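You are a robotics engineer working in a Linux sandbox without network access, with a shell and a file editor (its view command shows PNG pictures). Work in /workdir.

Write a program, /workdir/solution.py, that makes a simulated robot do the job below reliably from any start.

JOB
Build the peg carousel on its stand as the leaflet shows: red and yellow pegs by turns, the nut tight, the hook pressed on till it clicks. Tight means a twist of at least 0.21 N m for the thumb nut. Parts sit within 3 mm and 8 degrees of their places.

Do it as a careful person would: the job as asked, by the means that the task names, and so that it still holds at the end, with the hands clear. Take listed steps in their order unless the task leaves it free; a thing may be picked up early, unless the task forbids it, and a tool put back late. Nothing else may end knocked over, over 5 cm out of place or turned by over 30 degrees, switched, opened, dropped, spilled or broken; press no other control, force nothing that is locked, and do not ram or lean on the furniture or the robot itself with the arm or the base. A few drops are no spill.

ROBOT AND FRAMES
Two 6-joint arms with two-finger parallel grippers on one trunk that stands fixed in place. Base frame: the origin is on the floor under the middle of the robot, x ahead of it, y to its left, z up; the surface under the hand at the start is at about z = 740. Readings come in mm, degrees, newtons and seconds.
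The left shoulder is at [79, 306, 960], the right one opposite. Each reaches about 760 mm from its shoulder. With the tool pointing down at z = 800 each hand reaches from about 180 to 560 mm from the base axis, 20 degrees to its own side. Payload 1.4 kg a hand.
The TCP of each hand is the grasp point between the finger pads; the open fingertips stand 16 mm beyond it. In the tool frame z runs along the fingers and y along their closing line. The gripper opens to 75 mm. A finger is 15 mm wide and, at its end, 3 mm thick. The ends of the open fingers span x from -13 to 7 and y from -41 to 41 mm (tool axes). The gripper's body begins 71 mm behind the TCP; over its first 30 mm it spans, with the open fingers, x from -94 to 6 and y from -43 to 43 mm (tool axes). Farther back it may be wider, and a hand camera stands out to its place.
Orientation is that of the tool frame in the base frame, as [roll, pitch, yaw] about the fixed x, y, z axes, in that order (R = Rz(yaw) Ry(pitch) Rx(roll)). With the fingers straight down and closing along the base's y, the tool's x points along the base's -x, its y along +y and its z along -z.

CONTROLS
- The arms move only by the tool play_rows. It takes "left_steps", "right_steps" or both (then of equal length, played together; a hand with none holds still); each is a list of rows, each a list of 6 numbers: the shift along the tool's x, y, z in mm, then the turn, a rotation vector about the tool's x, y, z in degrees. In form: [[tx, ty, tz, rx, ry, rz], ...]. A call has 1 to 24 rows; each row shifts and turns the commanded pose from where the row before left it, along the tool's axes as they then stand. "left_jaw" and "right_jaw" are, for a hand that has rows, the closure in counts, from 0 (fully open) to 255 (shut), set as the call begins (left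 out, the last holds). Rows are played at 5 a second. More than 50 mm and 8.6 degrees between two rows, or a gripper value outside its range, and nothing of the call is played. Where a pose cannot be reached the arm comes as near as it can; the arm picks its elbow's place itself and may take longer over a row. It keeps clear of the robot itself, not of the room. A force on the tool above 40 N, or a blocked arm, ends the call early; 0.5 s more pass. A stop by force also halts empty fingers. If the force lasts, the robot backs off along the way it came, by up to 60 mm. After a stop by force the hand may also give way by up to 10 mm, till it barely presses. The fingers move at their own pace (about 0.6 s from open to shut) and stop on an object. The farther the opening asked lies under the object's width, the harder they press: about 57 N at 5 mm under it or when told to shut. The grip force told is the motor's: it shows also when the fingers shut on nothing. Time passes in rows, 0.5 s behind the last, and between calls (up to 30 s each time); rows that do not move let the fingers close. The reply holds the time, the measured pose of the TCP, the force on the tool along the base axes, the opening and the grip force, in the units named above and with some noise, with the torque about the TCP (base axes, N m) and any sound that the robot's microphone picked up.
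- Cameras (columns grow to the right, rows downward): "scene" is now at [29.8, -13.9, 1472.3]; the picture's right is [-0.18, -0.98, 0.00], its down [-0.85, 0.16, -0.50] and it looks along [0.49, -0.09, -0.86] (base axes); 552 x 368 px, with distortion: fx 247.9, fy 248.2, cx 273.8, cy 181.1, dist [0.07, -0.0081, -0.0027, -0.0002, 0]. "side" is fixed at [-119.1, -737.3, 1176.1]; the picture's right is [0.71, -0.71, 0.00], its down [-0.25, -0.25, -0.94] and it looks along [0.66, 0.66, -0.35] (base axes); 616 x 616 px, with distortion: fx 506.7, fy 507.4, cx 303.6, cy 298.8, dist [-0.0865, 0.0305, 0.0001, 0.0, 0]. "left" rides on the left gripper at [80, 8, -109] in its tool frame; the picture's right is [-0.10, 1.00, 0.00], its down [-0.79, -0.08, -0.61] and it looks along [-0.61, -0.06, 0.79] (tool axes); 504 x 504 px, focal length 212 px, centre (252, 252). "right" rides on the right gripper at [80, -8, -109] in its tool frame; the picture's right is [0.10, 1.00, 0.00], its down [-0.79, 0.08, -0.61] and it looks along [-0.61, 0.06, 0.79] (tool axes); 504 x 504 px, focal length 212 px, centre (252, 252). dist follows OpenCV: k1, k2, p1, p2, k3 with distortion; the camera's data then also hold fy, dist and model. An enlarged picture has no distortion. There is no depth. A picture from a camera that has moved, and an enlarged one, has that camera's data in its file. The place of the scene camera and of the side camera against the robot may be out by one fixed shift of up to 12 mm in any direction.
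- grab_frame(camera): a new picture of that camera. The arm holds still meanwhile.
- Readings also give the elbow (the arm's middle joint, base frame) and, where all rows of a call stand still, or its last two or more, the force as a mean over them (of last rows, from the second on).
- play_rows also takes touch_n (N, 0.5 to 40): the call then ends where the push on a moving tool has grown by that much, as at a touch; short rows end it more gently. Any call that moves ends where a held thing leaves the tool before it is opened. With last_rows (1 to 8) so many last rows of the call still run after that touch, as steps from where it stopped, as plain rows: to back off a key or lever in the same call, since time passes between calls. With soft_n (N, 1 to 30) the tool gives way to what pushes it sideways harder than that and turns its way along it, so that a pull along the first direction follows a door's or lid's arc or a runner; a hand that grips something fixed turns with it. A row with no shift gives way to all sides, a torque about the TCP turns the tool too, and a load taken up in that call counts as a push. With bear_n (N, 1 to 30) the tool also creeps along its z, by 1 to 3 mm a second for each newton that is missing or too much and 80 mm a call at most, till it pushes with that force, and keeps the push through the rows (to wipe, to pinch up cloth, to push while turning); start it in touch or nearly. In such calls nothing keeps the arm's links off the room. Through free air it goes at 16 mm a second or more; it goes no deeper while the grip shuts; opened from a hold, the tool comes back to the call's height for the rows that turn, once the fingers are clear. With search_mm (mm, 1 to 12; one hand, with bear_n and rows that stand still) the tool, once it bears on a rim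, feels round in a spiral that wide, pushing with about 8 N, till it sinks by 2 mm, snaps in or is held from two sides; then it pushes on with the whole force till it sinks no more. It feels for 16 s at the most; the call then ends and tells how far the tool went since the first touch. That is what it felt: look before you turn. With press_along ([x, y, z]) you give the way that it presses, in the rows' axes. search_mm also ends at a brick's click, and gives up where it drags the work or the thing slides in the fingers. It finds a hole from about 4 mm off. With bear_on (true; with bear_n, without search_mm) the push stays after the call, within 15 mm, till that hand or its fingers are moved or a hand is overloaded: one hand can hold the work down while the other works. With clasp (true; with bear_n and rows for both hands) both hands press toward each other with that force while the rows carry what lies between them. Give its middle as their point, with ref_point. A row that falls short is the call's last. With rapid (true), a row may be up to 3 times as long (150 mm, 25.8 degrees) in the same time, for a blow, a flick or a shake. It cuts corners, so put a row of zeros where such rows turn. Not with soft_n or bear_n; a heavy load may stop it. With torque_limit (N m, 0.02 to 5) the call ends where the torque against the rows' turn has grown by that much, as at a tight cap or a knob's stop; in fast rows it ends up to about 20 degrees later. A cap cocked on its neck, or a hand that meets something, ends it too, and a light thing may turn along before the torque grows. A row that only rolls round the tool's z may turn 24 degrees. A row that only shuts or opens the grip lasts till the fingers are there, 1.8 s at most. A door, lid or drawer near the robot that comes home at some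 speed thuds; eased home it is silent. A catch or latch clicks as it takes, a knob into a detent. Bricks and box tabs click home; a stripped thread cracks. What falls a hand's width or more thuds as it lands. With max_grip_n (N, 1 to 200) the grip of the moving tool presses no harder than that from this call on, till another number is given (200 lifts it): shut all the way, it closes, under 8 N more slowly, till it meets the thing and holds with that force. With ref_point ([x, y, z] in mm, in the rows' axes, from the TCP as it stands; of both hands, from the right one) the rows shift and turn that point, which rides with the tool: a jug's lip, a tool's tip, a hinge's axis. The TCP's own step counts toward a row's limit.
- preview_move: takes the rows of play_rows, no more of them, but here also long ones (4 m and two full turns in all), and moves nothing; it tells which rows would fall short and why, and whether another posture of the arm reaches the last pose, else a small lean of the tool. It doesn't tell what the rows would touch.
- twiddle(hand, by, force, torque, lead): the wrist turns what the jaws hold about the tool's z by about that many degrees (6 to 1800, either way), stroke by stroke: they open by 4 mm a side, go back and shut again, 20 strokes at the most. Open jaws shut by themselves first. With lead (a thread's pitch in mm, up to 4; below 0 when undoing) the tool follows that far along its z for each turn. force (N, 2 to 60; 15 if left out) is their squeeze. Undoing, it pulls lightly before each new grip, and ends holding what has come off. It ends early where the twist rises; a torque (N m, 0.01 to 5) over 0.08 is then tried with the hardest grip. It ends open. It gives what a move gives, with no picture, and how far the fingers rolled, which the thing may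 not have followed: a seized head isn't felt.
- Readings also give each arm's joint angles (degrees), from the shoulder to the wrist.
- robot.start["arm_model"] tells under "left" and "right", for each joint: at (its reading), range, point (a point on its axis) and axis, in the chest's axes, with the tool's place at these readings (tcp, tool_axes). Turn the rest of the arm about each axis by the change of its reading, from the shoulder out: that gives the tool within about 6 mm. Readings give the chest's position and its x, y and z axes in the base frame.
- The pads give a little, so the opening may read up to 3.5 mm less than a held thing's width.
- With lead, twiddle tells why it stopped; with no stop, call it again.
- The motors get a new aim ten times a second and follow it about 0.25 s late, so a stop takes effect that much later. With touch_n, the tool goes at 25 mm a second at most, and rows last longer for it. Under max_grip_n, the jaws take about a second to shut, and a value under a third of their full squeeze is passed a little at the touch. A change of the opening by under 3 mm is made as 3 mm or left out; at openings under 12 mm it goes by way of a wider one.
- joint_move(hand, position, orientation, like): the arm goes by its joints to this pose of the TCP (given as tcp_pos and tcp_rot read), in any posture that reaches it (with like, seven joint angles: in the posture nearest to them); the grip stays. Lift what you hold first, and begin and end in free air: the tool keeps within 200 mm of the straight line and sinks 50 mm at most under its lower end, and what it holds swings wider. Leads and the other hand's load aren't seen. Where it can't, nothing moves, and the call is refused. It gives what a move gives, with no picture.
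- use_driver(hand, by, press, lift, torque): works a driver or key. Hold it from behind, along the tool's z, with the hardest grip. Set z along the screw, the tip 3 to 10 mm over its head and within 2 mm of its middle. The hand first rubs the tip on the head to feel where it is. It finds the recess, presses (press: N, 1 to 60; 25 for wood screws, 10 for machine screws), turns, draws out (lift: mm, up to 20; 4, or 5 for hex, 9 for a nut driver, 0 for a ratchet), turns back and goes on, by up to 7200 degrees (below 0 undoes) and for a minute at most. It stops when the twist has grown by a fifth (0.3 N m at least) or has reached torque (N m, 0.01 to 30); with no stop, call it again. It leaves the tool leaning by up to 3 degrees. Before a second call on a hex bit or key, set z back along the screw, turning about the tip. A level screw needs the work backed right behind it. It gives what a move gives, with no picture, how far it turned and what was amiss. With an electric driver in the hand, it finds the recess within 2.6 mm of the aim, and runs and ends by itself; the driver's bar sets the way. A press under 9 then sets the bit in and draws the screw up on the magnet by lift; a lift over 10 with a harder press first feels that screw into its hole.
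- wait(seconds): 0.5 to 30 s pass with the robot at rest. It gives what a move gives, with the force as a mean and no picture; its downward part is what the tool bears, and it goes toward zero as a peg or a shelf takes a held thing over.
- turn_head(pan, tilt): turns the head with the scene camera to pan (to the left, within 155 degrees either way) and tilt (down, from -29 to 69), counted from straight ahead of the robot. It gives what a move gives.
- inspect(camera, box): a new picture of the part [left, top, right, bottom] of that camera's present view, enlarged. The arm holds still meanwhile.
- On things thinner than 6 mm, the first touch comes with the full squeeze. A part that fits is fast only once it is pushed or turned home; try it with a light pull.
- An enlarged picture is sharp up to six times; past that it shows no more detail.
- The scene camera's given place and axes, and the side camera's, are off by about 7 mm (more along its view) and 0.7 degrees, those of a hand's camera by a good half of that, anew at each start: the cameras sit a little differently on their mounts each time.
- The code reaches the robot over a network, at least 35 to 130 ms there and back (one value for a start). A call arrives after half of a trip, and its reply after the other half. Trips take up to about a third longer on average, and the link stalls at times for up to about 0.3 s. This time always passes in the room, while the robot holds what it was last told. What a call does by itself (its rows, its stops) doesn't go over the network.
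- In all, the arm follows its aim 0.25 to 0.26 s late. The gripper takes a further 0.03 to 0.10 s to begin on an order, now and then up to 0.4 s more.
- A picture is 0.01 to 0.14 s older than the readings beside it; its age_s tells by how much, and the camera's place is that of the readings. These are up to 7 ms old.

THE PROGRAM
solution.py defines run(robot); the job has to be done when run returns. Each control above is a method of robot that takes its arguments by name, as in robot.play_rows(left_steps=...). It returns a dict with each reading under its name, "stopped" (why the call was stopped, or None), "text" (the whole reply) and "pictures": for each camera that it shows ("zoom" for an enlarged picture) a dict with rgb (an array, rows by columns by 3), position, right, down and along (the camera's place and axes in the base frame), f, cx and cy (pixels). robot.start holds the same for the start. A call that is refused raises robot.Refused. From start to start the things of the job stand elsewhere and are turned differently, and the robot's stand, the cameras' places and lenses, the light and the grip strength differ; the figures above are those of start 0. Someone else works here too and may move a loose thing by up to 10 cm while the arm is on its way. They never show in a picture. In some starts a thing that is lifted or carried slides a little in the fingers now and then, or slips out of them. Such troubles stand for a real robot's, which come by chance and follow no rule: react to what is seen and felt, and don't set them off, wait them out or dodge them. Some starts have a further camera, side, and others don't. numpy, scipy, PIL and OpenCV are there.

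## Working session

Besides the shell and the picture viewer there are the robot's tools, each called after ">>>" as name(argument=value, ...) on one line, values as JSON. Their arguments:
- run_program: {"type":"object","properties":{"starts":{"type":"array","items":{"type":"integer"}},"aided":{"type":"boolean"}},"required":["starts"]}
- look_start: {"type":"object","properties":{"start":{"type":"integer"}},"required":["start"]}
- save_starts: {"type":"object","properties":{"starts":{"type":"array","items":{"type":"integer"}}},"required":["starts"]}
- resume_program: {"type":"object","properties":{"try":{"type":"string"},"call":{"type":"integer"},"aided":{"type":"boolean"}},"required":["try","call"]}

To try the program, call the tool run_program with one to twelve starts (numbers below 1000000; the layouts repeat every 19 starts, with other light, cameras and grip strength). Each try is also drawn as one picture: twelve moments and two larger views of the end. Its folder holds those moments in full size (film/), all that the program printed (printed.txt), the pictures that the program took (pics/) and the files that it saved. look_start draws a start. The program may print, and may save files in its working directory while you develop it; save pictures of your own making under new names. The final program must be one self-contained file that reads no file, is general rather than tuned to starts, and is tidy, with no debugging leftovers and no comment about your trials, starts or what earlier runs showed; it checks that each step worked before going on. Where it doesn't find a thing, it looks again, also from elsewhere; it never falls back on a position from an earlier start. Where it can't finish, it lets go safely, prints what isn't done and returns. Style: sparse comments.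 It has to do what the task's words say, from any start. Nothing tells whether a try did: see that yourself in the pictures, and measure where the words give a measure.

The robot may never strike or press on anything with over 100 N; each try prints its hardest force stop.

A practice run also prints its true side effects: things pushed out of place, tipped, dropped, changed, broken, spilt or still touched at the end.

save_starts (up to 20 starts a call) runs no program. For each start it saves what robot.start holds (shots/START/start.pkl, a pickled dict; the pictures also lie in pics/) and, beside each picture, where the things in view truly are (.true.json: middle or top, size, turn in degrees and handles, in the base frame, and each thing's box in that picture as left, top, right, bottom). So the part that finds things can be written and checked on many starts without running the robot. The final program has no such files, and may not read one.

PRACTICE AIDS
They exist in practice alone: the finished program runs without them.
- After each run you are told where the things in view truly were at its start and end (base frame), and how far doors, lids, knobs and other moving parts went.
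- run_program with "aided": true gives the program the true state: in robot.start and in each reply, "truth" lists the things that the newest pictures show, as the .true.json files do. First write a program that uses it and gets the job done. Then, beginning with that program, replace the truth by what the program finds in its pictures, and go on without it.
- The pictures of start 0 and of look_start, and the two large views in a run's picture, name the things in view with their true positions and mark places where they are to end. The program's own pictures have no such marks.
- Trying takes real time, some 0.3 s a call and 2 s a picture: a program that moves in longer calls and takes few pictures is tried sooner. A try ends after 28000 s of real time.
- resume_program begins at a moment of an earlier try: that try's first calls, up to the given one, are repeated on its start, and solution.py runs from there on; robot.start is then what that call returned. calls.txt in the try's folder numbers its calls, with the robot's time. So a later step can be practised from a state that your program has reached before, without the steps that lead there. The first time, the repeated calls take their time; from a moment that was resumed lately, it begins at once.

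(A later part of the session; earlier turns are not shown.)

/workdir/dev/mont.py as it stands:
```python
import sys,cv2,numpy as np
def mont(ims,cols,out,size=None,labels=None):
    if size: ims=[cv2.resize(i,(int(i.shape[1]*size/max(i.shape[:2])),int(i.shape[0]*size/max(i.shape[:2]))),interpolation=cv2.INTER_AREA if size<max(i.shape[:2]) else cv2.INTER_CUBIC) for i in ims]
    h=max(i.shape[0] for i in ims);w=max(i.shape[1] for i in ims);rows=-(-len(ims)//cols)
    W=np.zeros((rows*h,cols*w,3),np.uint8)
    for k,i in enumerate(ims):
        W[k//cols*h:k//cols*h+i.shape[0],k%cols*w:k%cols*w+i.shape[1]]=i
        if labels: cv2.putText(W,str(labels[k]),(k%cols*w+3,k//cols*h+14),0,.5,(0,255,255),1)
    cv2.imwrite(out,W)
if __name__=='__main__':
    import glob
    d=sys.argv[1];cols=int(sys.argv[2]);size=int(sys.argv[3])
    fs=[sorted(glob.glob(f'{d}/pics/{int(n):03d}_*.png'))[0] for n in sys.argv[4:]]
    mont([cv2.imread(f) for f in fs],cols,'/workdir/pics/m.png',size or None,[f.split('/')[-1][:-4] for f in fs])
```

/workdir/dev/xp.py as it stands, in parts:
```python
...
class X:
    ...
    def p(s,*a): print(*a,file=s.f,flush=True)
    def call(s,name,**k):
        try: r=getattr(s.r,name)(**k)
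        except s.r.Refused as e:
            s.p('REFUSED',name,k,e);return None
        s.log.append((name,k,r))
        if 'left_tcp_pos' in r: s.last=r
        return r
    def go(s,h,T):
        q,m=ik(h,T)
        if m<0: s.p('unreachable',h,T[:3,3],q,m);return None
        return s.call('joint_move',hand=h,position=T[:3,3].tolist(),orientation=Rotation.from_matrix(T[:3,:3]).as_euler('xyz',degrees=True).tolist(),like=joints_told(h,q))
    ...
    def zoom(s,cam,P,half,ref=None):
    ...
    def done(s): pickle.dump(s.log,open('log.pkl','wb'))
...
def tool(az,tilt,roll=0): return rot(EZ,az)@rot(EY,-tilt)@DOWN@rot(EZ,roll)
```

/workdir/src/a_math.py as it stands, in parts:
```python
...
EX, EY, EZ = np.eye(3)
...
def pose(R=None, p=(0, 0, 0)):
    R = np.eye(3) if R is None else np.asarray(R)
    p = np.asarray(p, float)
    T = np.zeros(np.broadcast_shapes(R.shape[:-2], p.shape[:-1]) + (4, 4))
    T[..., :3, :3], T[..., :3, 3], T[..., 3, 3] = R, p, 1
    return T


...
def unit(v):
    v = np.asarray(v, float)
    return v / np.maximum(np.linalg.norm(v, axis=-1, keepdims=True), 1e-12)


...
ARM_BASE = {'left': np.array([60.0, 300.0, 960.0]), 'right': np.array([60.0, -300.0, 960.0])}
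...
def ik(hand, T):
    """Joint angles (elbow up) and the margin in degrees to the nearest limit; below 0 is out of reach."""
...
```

View /workdir/pics/m1.png

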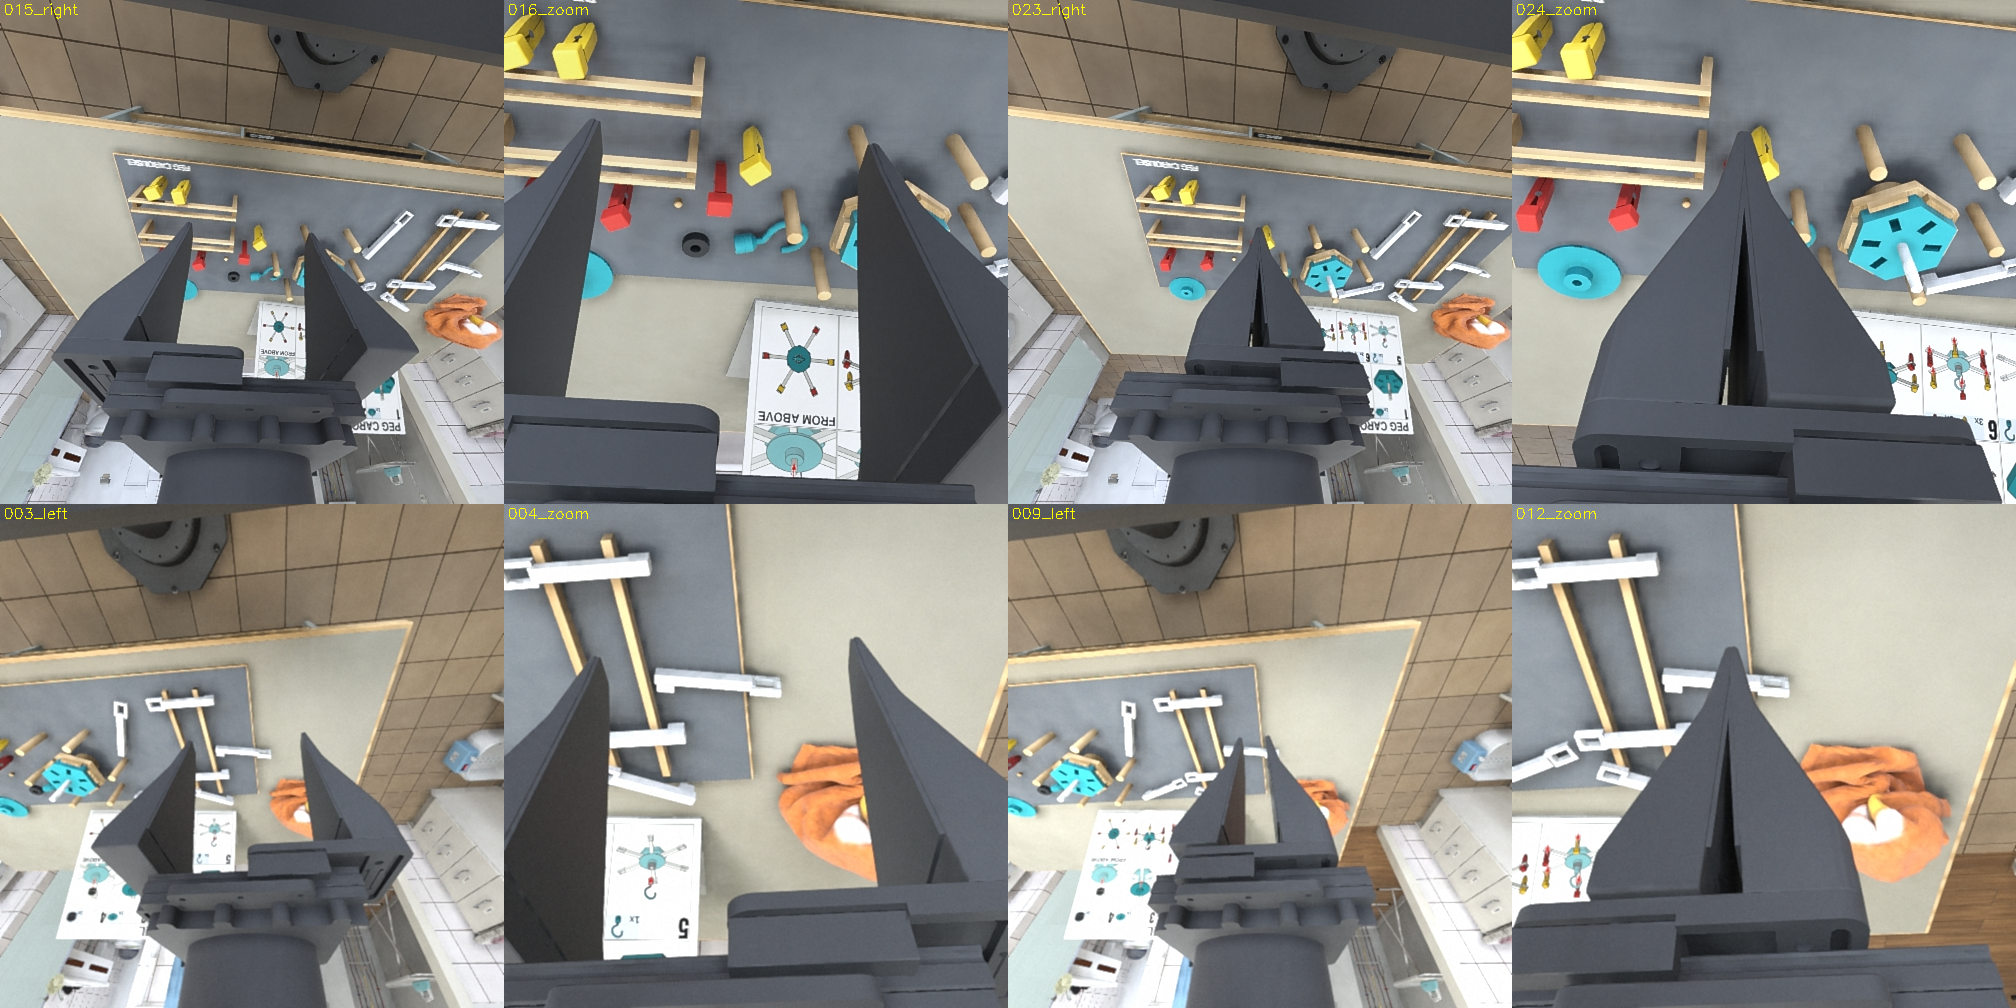

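View /workdir/pics/m.png

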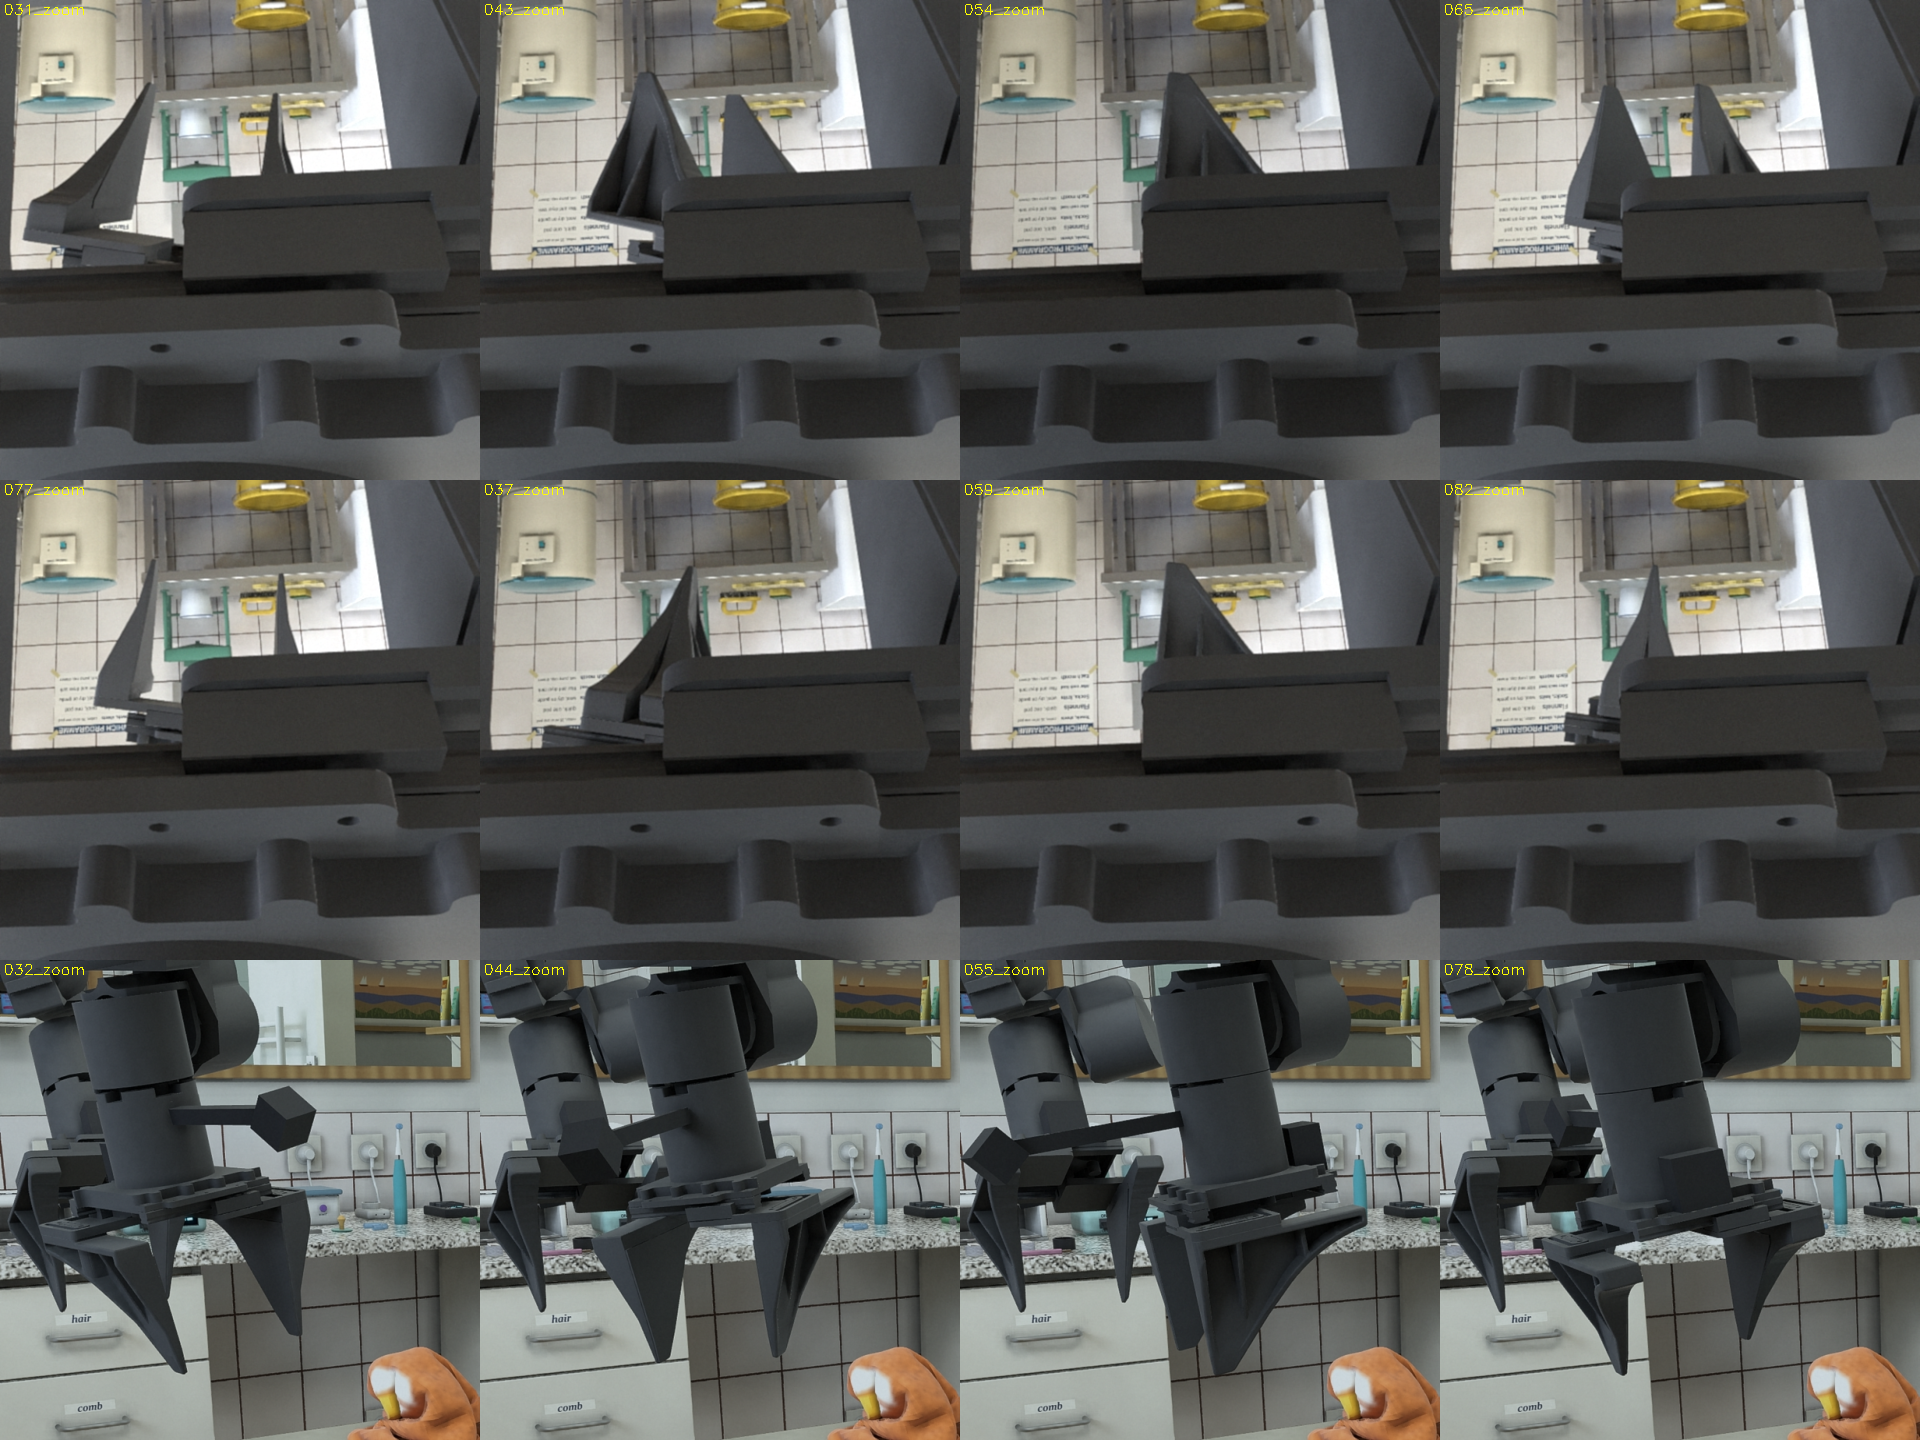

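```bash
cd /workdir; cat > dev/exp3.py <<'E'
def view(x,h,P,d,az=None,tilt=None,roll=0,half=60,full=False):
    P=np.array(P,float)
    if az is None: az=np.degrees(np.arctan2(*(P-ARM_BASE[h])[1::-1]))
    for t in ([tilt] if tilt is not None else range(0,60,3)):
        R=tool(az,t,roll);T=pose(R,P-R@[0,0,d])
        if ik(h,T)[1]>3: break
    else: x.p('no view',P);return
    x.go(h,T);x.call('wait',seconds=.5)
    if full: x.call('grab_frame',camera=h)
    x.zoom(h,P,half);x.p(len(x.log),h,P,t)
def run(robot):
    x=X(robot)
    tr=robot.start['truth']
    get=lambda n:[t['centre'] for t in tr if n in t['name']]
    hub=np.array(get('carousel hub')[0])
    S=robot.start['pictures']['side']['position']
    x.go('left',pose(tool(60,10),[200,500,1000]))
    x.go('right',pose(tool(-60,10),[150,-450,1000]))
    for P,half in ((hub-[0,0,20],110),(hub+[-50,270,-70],200),(hub+[-80,-270,-50],200),(hub+[260,0,50],260)):
        x.zoom('side',P,half);x.zoom('scene',P,half*1.3)
    x.call('grab_frame',camera='side');x.call('grab_frame',camera='scene')
    G=np.array([300,-330,1000.]);v=unit(G+[0,0,70]-S)
    z=unit(-EZ+v*v[2])
    for k,y in enumerate((v,-v,np.cross(z,v),-np.cross(z,v))):
        T=pose(np.c_[np.cross(y,z),y,z],G)
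        if x.go('right',T):
          for jaw in (0,255):
            x.jaw('right',jaw);x.call('wait',seconds=.5);x.zoom('side',G-z*70,130);x.p(len(x.log),'grip',k,jaw)
    x.jaw('right',0)
    h='right'
    for roll in (0,70,-70): view(x,h,hub-[0,0,15],110,roll=roll,half=70,full=True)
    for n,half in (('nut',25),('hook',55),('cover',60)):
        for roll in (0,80): view(x,h,get(n)[0],130,roll=roll,half=half)
    for P in get('peg')[:4]: view(x,h,P,130,half=45,tilt=35)
    view(x,h,hub+[-80,-270,-50],200,half=150,full=True)
    x.go('right',pose(tool(-60,10),[150,-450,1000]))
    h='left'
    for P in get('arm')[:4]:
        for roll in (0,80): view(x,h,P,120,roll=roll,half=70,full=roll==0)
    x.done()
E
cat src/a_math.py dev/xp.py dev/exp3.py > solution.py
```

```text
(no output)
```

>>> run_program(starts=[0,1], aided=true)

```text
start 0: the program ran to its end; ended at 72 s after 102 calls; force stops 0; side effects: none; picture: runs/005_start0/film.png
truly, at the start (base frame, mm): carousel arm middle [470.0, 165.0, 755.0], turned 10.0 degrees; carousel arm middle [483.0, 28.0, 755.0], turned -145.0 degrees; carousel arm middle [469.0, 256.0, 755.0], turned -5.0 degrees; carousel arm middle [563.0, 166.0, 763.0], turned -90.0 degrees; carousel arm middle [645.0, 45.0, 755.0], turned 10.0 degrees; carousel arm middle [703.0, 194.0, 759.0], turned 171.0 degrees; hub cover middle [656.0, -406.0, 757.0], turned 117.0 degrees; red hanging peg middle [484.0, -290.0, 786.0], turned 47.0 degrees; red hanging peg middle [505.0, -370.0, 787.0], turned -90.0 degrees; red hanging peg middle [538.0, -471.0, 781.0], turned 113.0 degrees; yellow hanging peg middle [435.0, -320.0, 787.0], turned -90.0 degrees; yellow hanging peg middle [415.0, -414.0, 786.0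], turned -43.0 degrees; yellow hanging peg middle [433.0, -481.0, 781.0], turned -95.0 degrees; thumb nut middle [618.0, -190.0, 754.0], turned 139.0 degrees; swivel hook middle [580.0, -300.0, 789.0], turned -90.0 degrees; carousel hub middle [560.0, -100.0, 828.0], turned -90.0 degrees
truly, at the end (base frame, mm): carousel arm middle [470.0, 165.0, 755.0], turned 10.0 degrees; carousel arm middle [483.0, 28.0, 755.0], turned -145.0 degrees; carousel arm middle [469.0, 256.0, 755.0], turned -5.0 degrees; carousel arm middle [563.0, 166.0, 763.0], turned -90.0 degrees; carousel arm middle [645.0, 45.0, 755.0], turned 10.0 degrees; carousel arm middle [703.0, 194.0, 759.0], turned 171.0 degrees; hub cover middle [656.0, -406.0, 757.0], turned 117.0 degrees; red hanging peg middle [484.0, -290.0, 786.0], turned 47.0 degrees; red hanging peg middle [505.0, -370.0, 787.0], turned -90.0 degrees; red hanging peg middle [538.0, -471.0, 781.0], turned 113.0 degrees; yellow hanging peg middle [435.0, -320.0, 787.0], turned -90.0 degrees; yellow hanging peg middle [415.0, -414.0, 786.0], turned -43.0 degrees; yellow hanging peg middle [433.0, -481.0, 781.0], turned -95.0 degrees; thumb nut middle [618.0, -190.0, 754.0], turned 139.0 degrees; swivel hook middle [580.0, -300.0, 789.0], turned -90.0 degrees; carousel hub middle [560.0, -100.0, 828.0], turned -90.0 degrees

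start 1: the program ran to its end; ended at 82 s after 109 calls; force stops 0; side effects: none; picture: runs/005_start1/film.png
truly, at the start (base frame, mm): carousel arm middle [375.0, 166.0, 763.0], turned -90.0 degrees; carousel arm middle [507.0, 264.0, 755.0], turned 80.0 degrees; carousel arm middle [428.0, 28.0, 755.0], turned 158.0 degrees; carousel arm middle [604.0, 33.0, 755.0], turned 108.0 degrees; carousel arm middle [559.0, 166.0, 763.0], turned -90.0 degrees; carousel arm middle [633.0, 169.0, 762.0], turned -120.0 degrees; hub cover middle [653.0, -416.0, 757.0], turned 12.0 degrees; red hanging peg middle [480.0, -263.0, 781.0], turned -1.0 degrees; red hanging peg middle [505.0, -351.0, 781.0], turned 27.0 degrees; red hanging peg middle [514.0, -432.0, 781.0], turned -89.0 degrees; yellow hanging peg middle [439.0, -238.0, 781.0], turned 43.0 degrees; yellow hanging peg middle [360.0, -375.0, 781.0], turned -81.0 degrees; yellow hanging peg middle [358.0, -413.0, 781.0], turned -159.0 degrees; thumb nut middle [588.0, -279.0, 754.0], turned -133.0 degrees; swivel hook middle [569.0, -199.0, 756.0], turned -168.0 degrees; carousel hub middle [510.0, -100.0, 828.0], turned -90.0 degrees
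truly, at the end (base frame, mm): carousel arm middle [375.0, 166.0, 763.0], turned -90.0 degrees; carousel arm middle [507.0, 264.0, 755.0], turned 80.0 degrees; carousel arm middle [428.0, 28.0, 755.0], turned 158.0 degrees; carousel arm middle [604.0, 33.0, 755.0], turned 108.0 degrees; carousel arm middle [559.0, 166.0, 763.0], turned -90.0 degrees; carousel arm middle [633.0, 169.0, 762.0], turned -120.0 degrees; hub cover middle [653.0, -416.0, 757.0], turned 12.0 degrees; red hanging peg middle [480.0, -263.0, 781.0], turned -1.0 degrees; red hanging peg middle [505.0, -351.0, 781.0], turned 27.0 degrees; red hanging peg middle [514.0, -432.0, 781.0], turned -89.0 degrees; yellow hanging peg middle [439.0, -238.0, 781.0], turned 43.0 degrees; yellow hanging peg middle [360.0, -375.0, 781.0], turned -81.0 degrees; yellow hanging peg middle [358.0, -413.0, 781.0], turned -159.0 degrees; thumb nut middle [588.0, -279.0, 754.0], turned -133.0 degrees; swivel hook middle [569.0, -199.0, 756.0], turned -168.0 degrees; carousel hub middle [510.0, -100.0, 828.0], turned -90.0 degrees
```

```bash
cd /workdir; for d in $(ls -d runs/* | tail -2); do echo $d; cat $d/out.txt | tr '\n' ';';  ls $d/pics/*.png | xargs -n1 basename | sed 's/.png//' | tr '\n' ' '; done
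```

```text
runs/005_start0
17 grip 0 0;20 grip 0 255;unreachable right [ 300. -330. 1000.] [   5.51   -6.46  106.91   87.62    6.41 -128.22] -10.217438202721837;unreachable right [ 300. -330. 1000.] [ -9.73  -6.47 105.05  87.52   8.3  126.53] -8.534728981858024;24 grip 3 0;27 grip 3 255;32 right [ 560. -100.  813.] 15;36 right [ 560. -100.  813.] 12;40 right [ 560. -100.  813.] 12;43 right [ 618. -190.  754.] 18;46 right [ 618. -190.  754.] 12;49 right [ 580. -300.  789.] 12;52 right [ 580. -300.  789.] 6;55 right [ 656. -406.  757.] 24;58 right [ 656. -406.  757.] 18;61 right [ 484. -290.  786.] 35;64 right [ 505. -370.  787.] 35;67 right [ 538. -471.  781.] 35;70 right [ 435. -320.  787.] 35;74 right [ 480. -370.  778.] 6;79 left [470. 165. 755.] 0;82 left [470. 165. 755.] 0;86 left [483.  28. 755.] 6;89 left [483.  28. 755.] 3;93 left [469. 256. 755.] 0;96 left [469. 256. 755.] 0;100 left [563. 166. 763.] 9;103 left [563. 166. 763.] 6;000_left 000_right 000_scene 000_side 003_zoom 004_zoom 005_zoom 006_zoom 007_zoom 008_zoom 009_zoom 010_zoom 011_side 012_scene 016_zoom 020_zoom 024_zoom 028_zoom 033_right 034_zoom 037_right 038_zoom 042_right 043_zoom 046_zoom 049_zoom 053_zoom 056_zoom 060_zoom 063_zoom 067_zoom 070_zoom 073_zoom 077_zoom 080_right 081_zoom 086_left 087_zoom 090_zoom 094_left 095_zoom 098_zoom 102_left 103_zoom 106_zoom 110_left 111_zoom 114_zoom runs/005_start1
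17 grip 0 0;20 grip 0 255;unreachable right [ 300. -330. 1000.] [   1.68  -13.04  111.85   84.18    6.28 -154.48] -36.48269141376949;24 grip 2 0;27 grip 2 255;31 grip 3 0;34 grip 3 255;39 right [ 510. -100.  813.] 9;43 right [ 510. -100.  813.] 6;47 right [ 510. -100.  813.] 6;50 right [ 588. -279.  754.] 12;53 right [ 588. -279.  754.] 6;56 right [ 569. -199.  756.] 9;59 right [ 569. -199.  756.] 6;62 right [ 653. -416.  757.] 24;65 right [ 653. -416.  757.] 18;68 right [ 480. -263.  781.] 35;71 right [ 505. -351.  781.] 35;74 right [ 514. -432.  781.] 35;77 right [ 439. -238.  781.] 35;81 right [ 430. -370.  778.] 3;86 left [375. 166. 763.] 0;89 left [375. 166. 763.] 0;93 left [507. 264. 755.] 0;96 left [507. 264. 755.] 0;100 left [428.  28. 755.] 0;103 left [428.  28. 755.] 0;107 left [604.  33. 755.] 24;110 left [604.  33. 755.] 18;000_left 000_right 000_scene 000_side 003_zoom 004_zoom 005_zoom 006_zoom 007_zoom 008_zoom 009_zoom 010_zoom 011_side 012_scene 016_zoom 020_zoom 025_zoom 028_zoom 033_zoom 036_zoom 041_right 042_zoom 045_right 047_zoom 050_right 051_zoom 055_zoom 058_zoom 061_zoom 065_zoom 068_zoom 072_zoom 075_zoom 079_zoom 082_zoom 085_zoom 089_right 090_zoom 095_left 096_zoom 099_zoom 103_left 104_zoom 107_zoom 110_left 112_zoom 115_zoom 118_left 119_zoom 123_zoom 
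```

```bash
cd /workdir; python3 dev/mont.py runs/005_start1 3 0 16 25 28 33 36 9; cp pics/m.png pics/m1.png;  python3 dev/mont.py runs/005_start0 4 0 34 38 43 46 53 56 60 63 67 70 73 81
```

```text
(no output)
```

View /workdir/pics/m1.png

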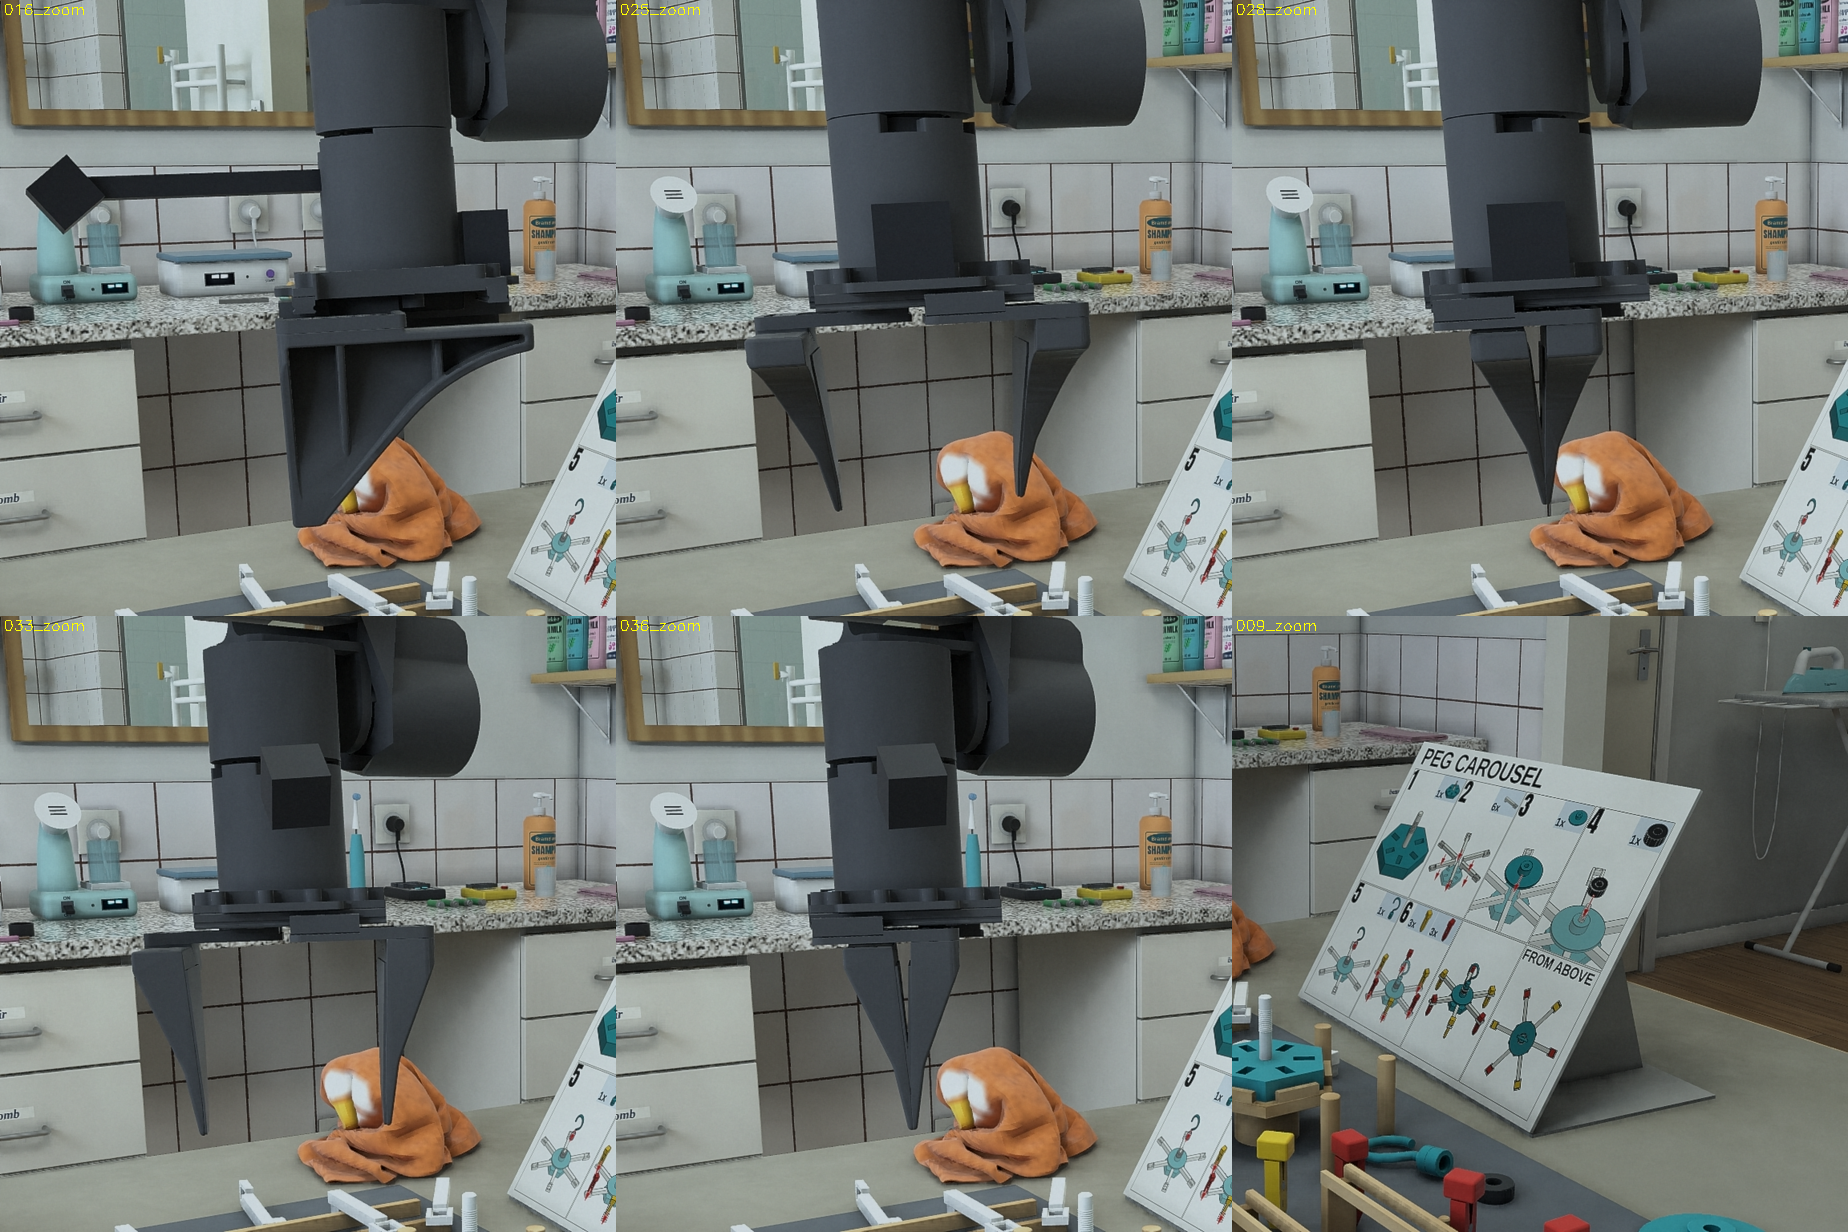

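View /workdir/pics/m.png

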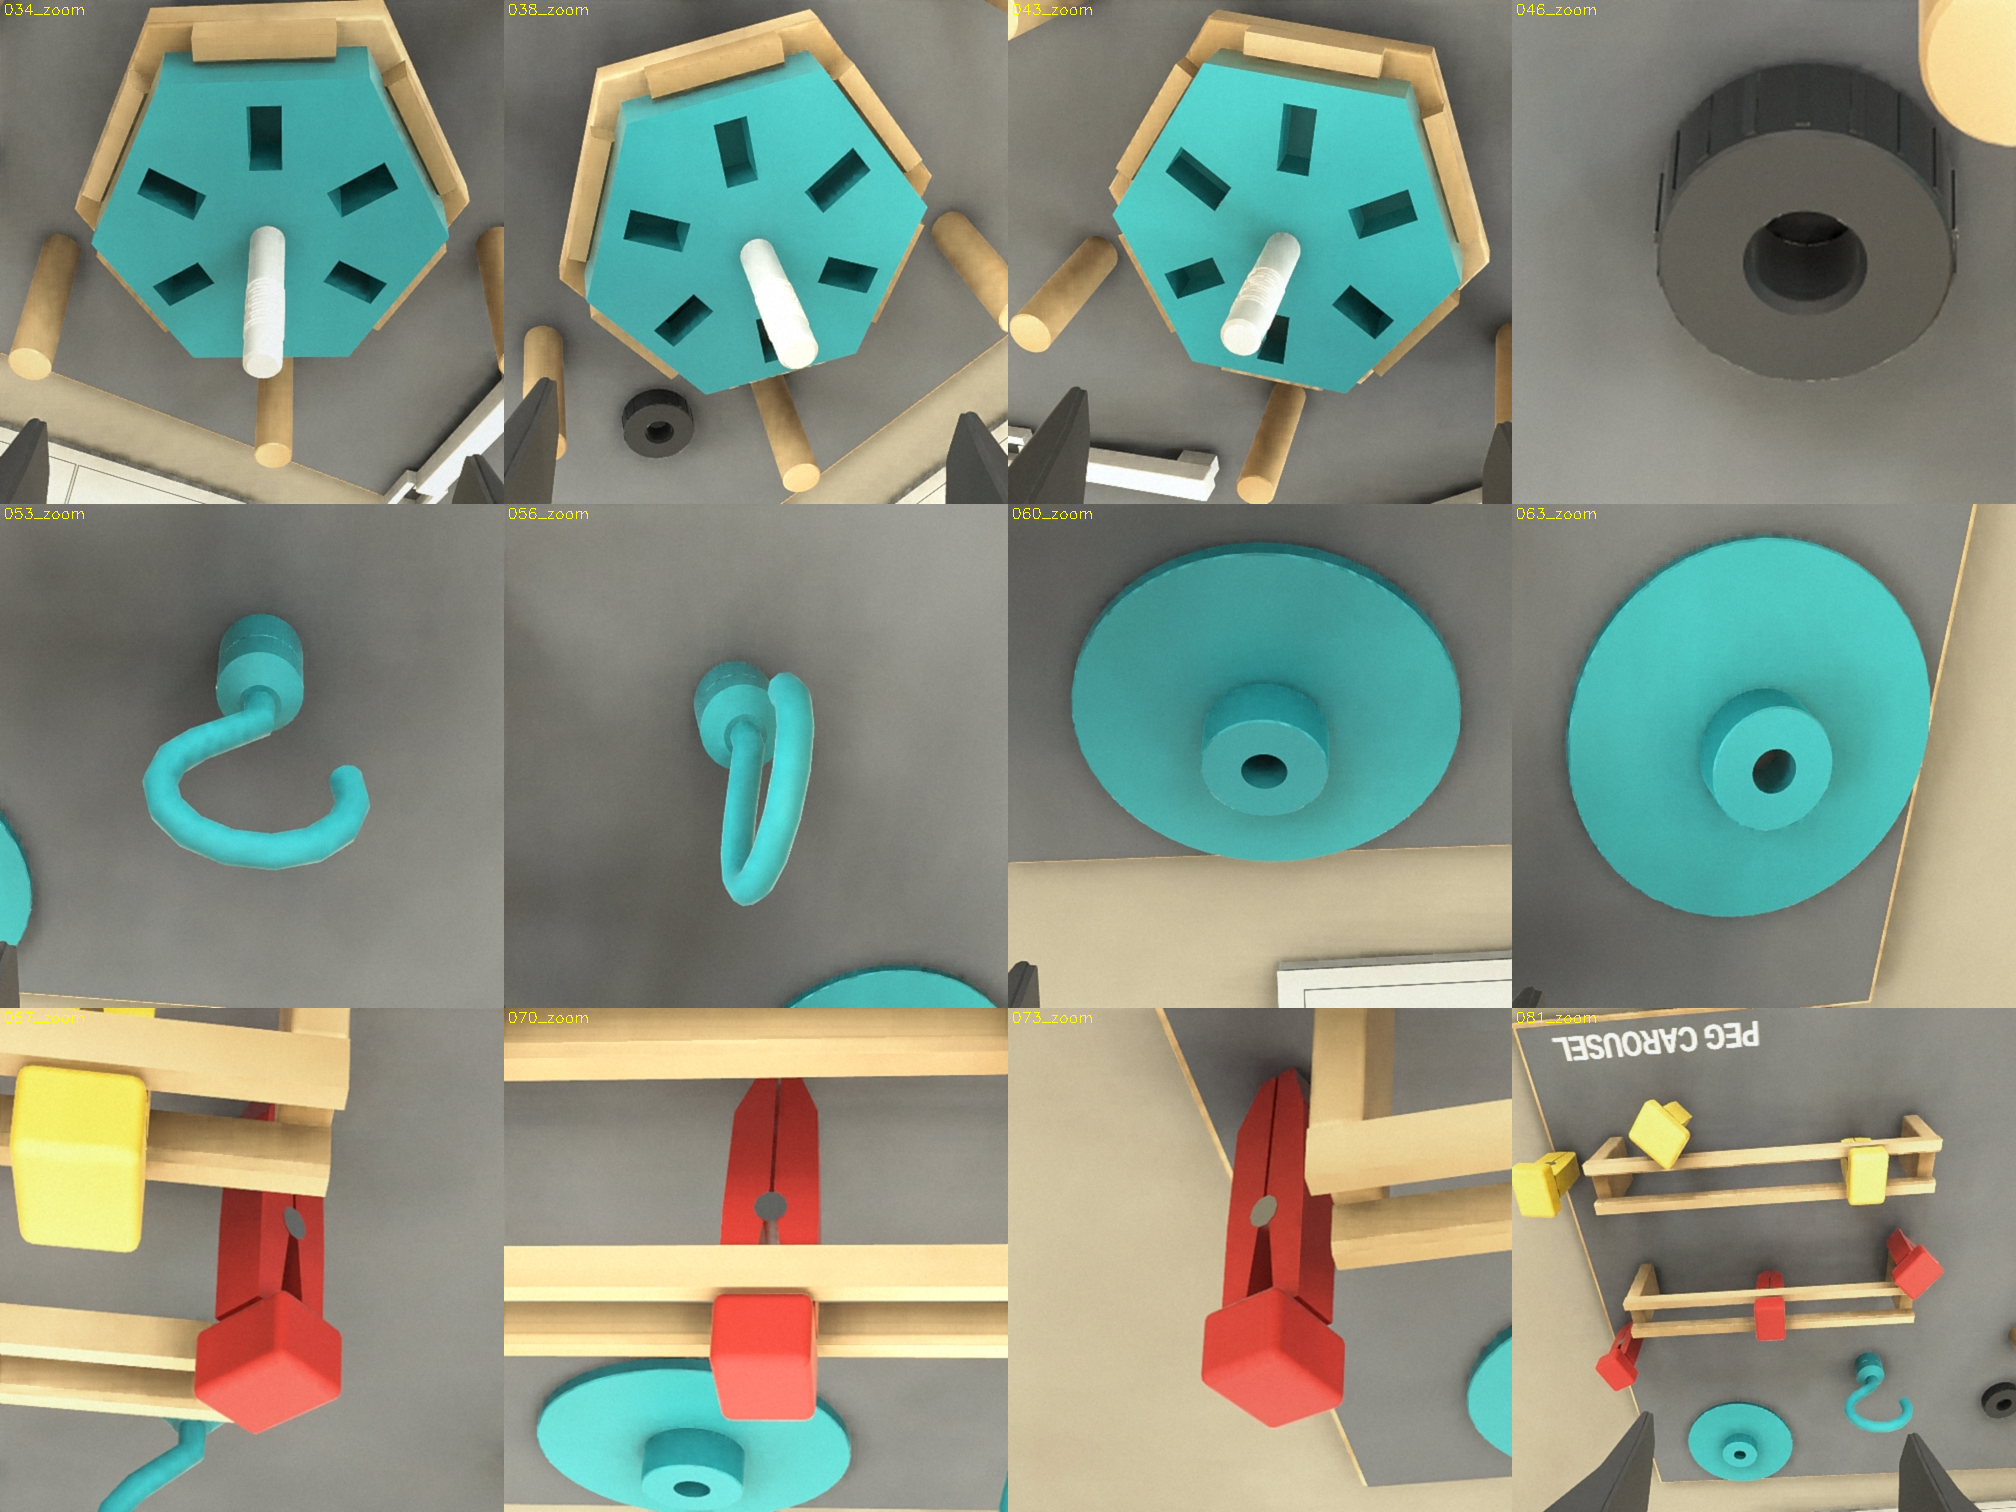

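```bash
cd /workdir; python3 dev/mont.py runs/005_start1 4 0 96 99 104 107 112 115 61 65 75 79 82 85; cp pics/m.png pics/m1.png;  python3 dev/mont.py runs/005_start1 3 0 3 5 7 4 6 8
```

```text
(no output)
```

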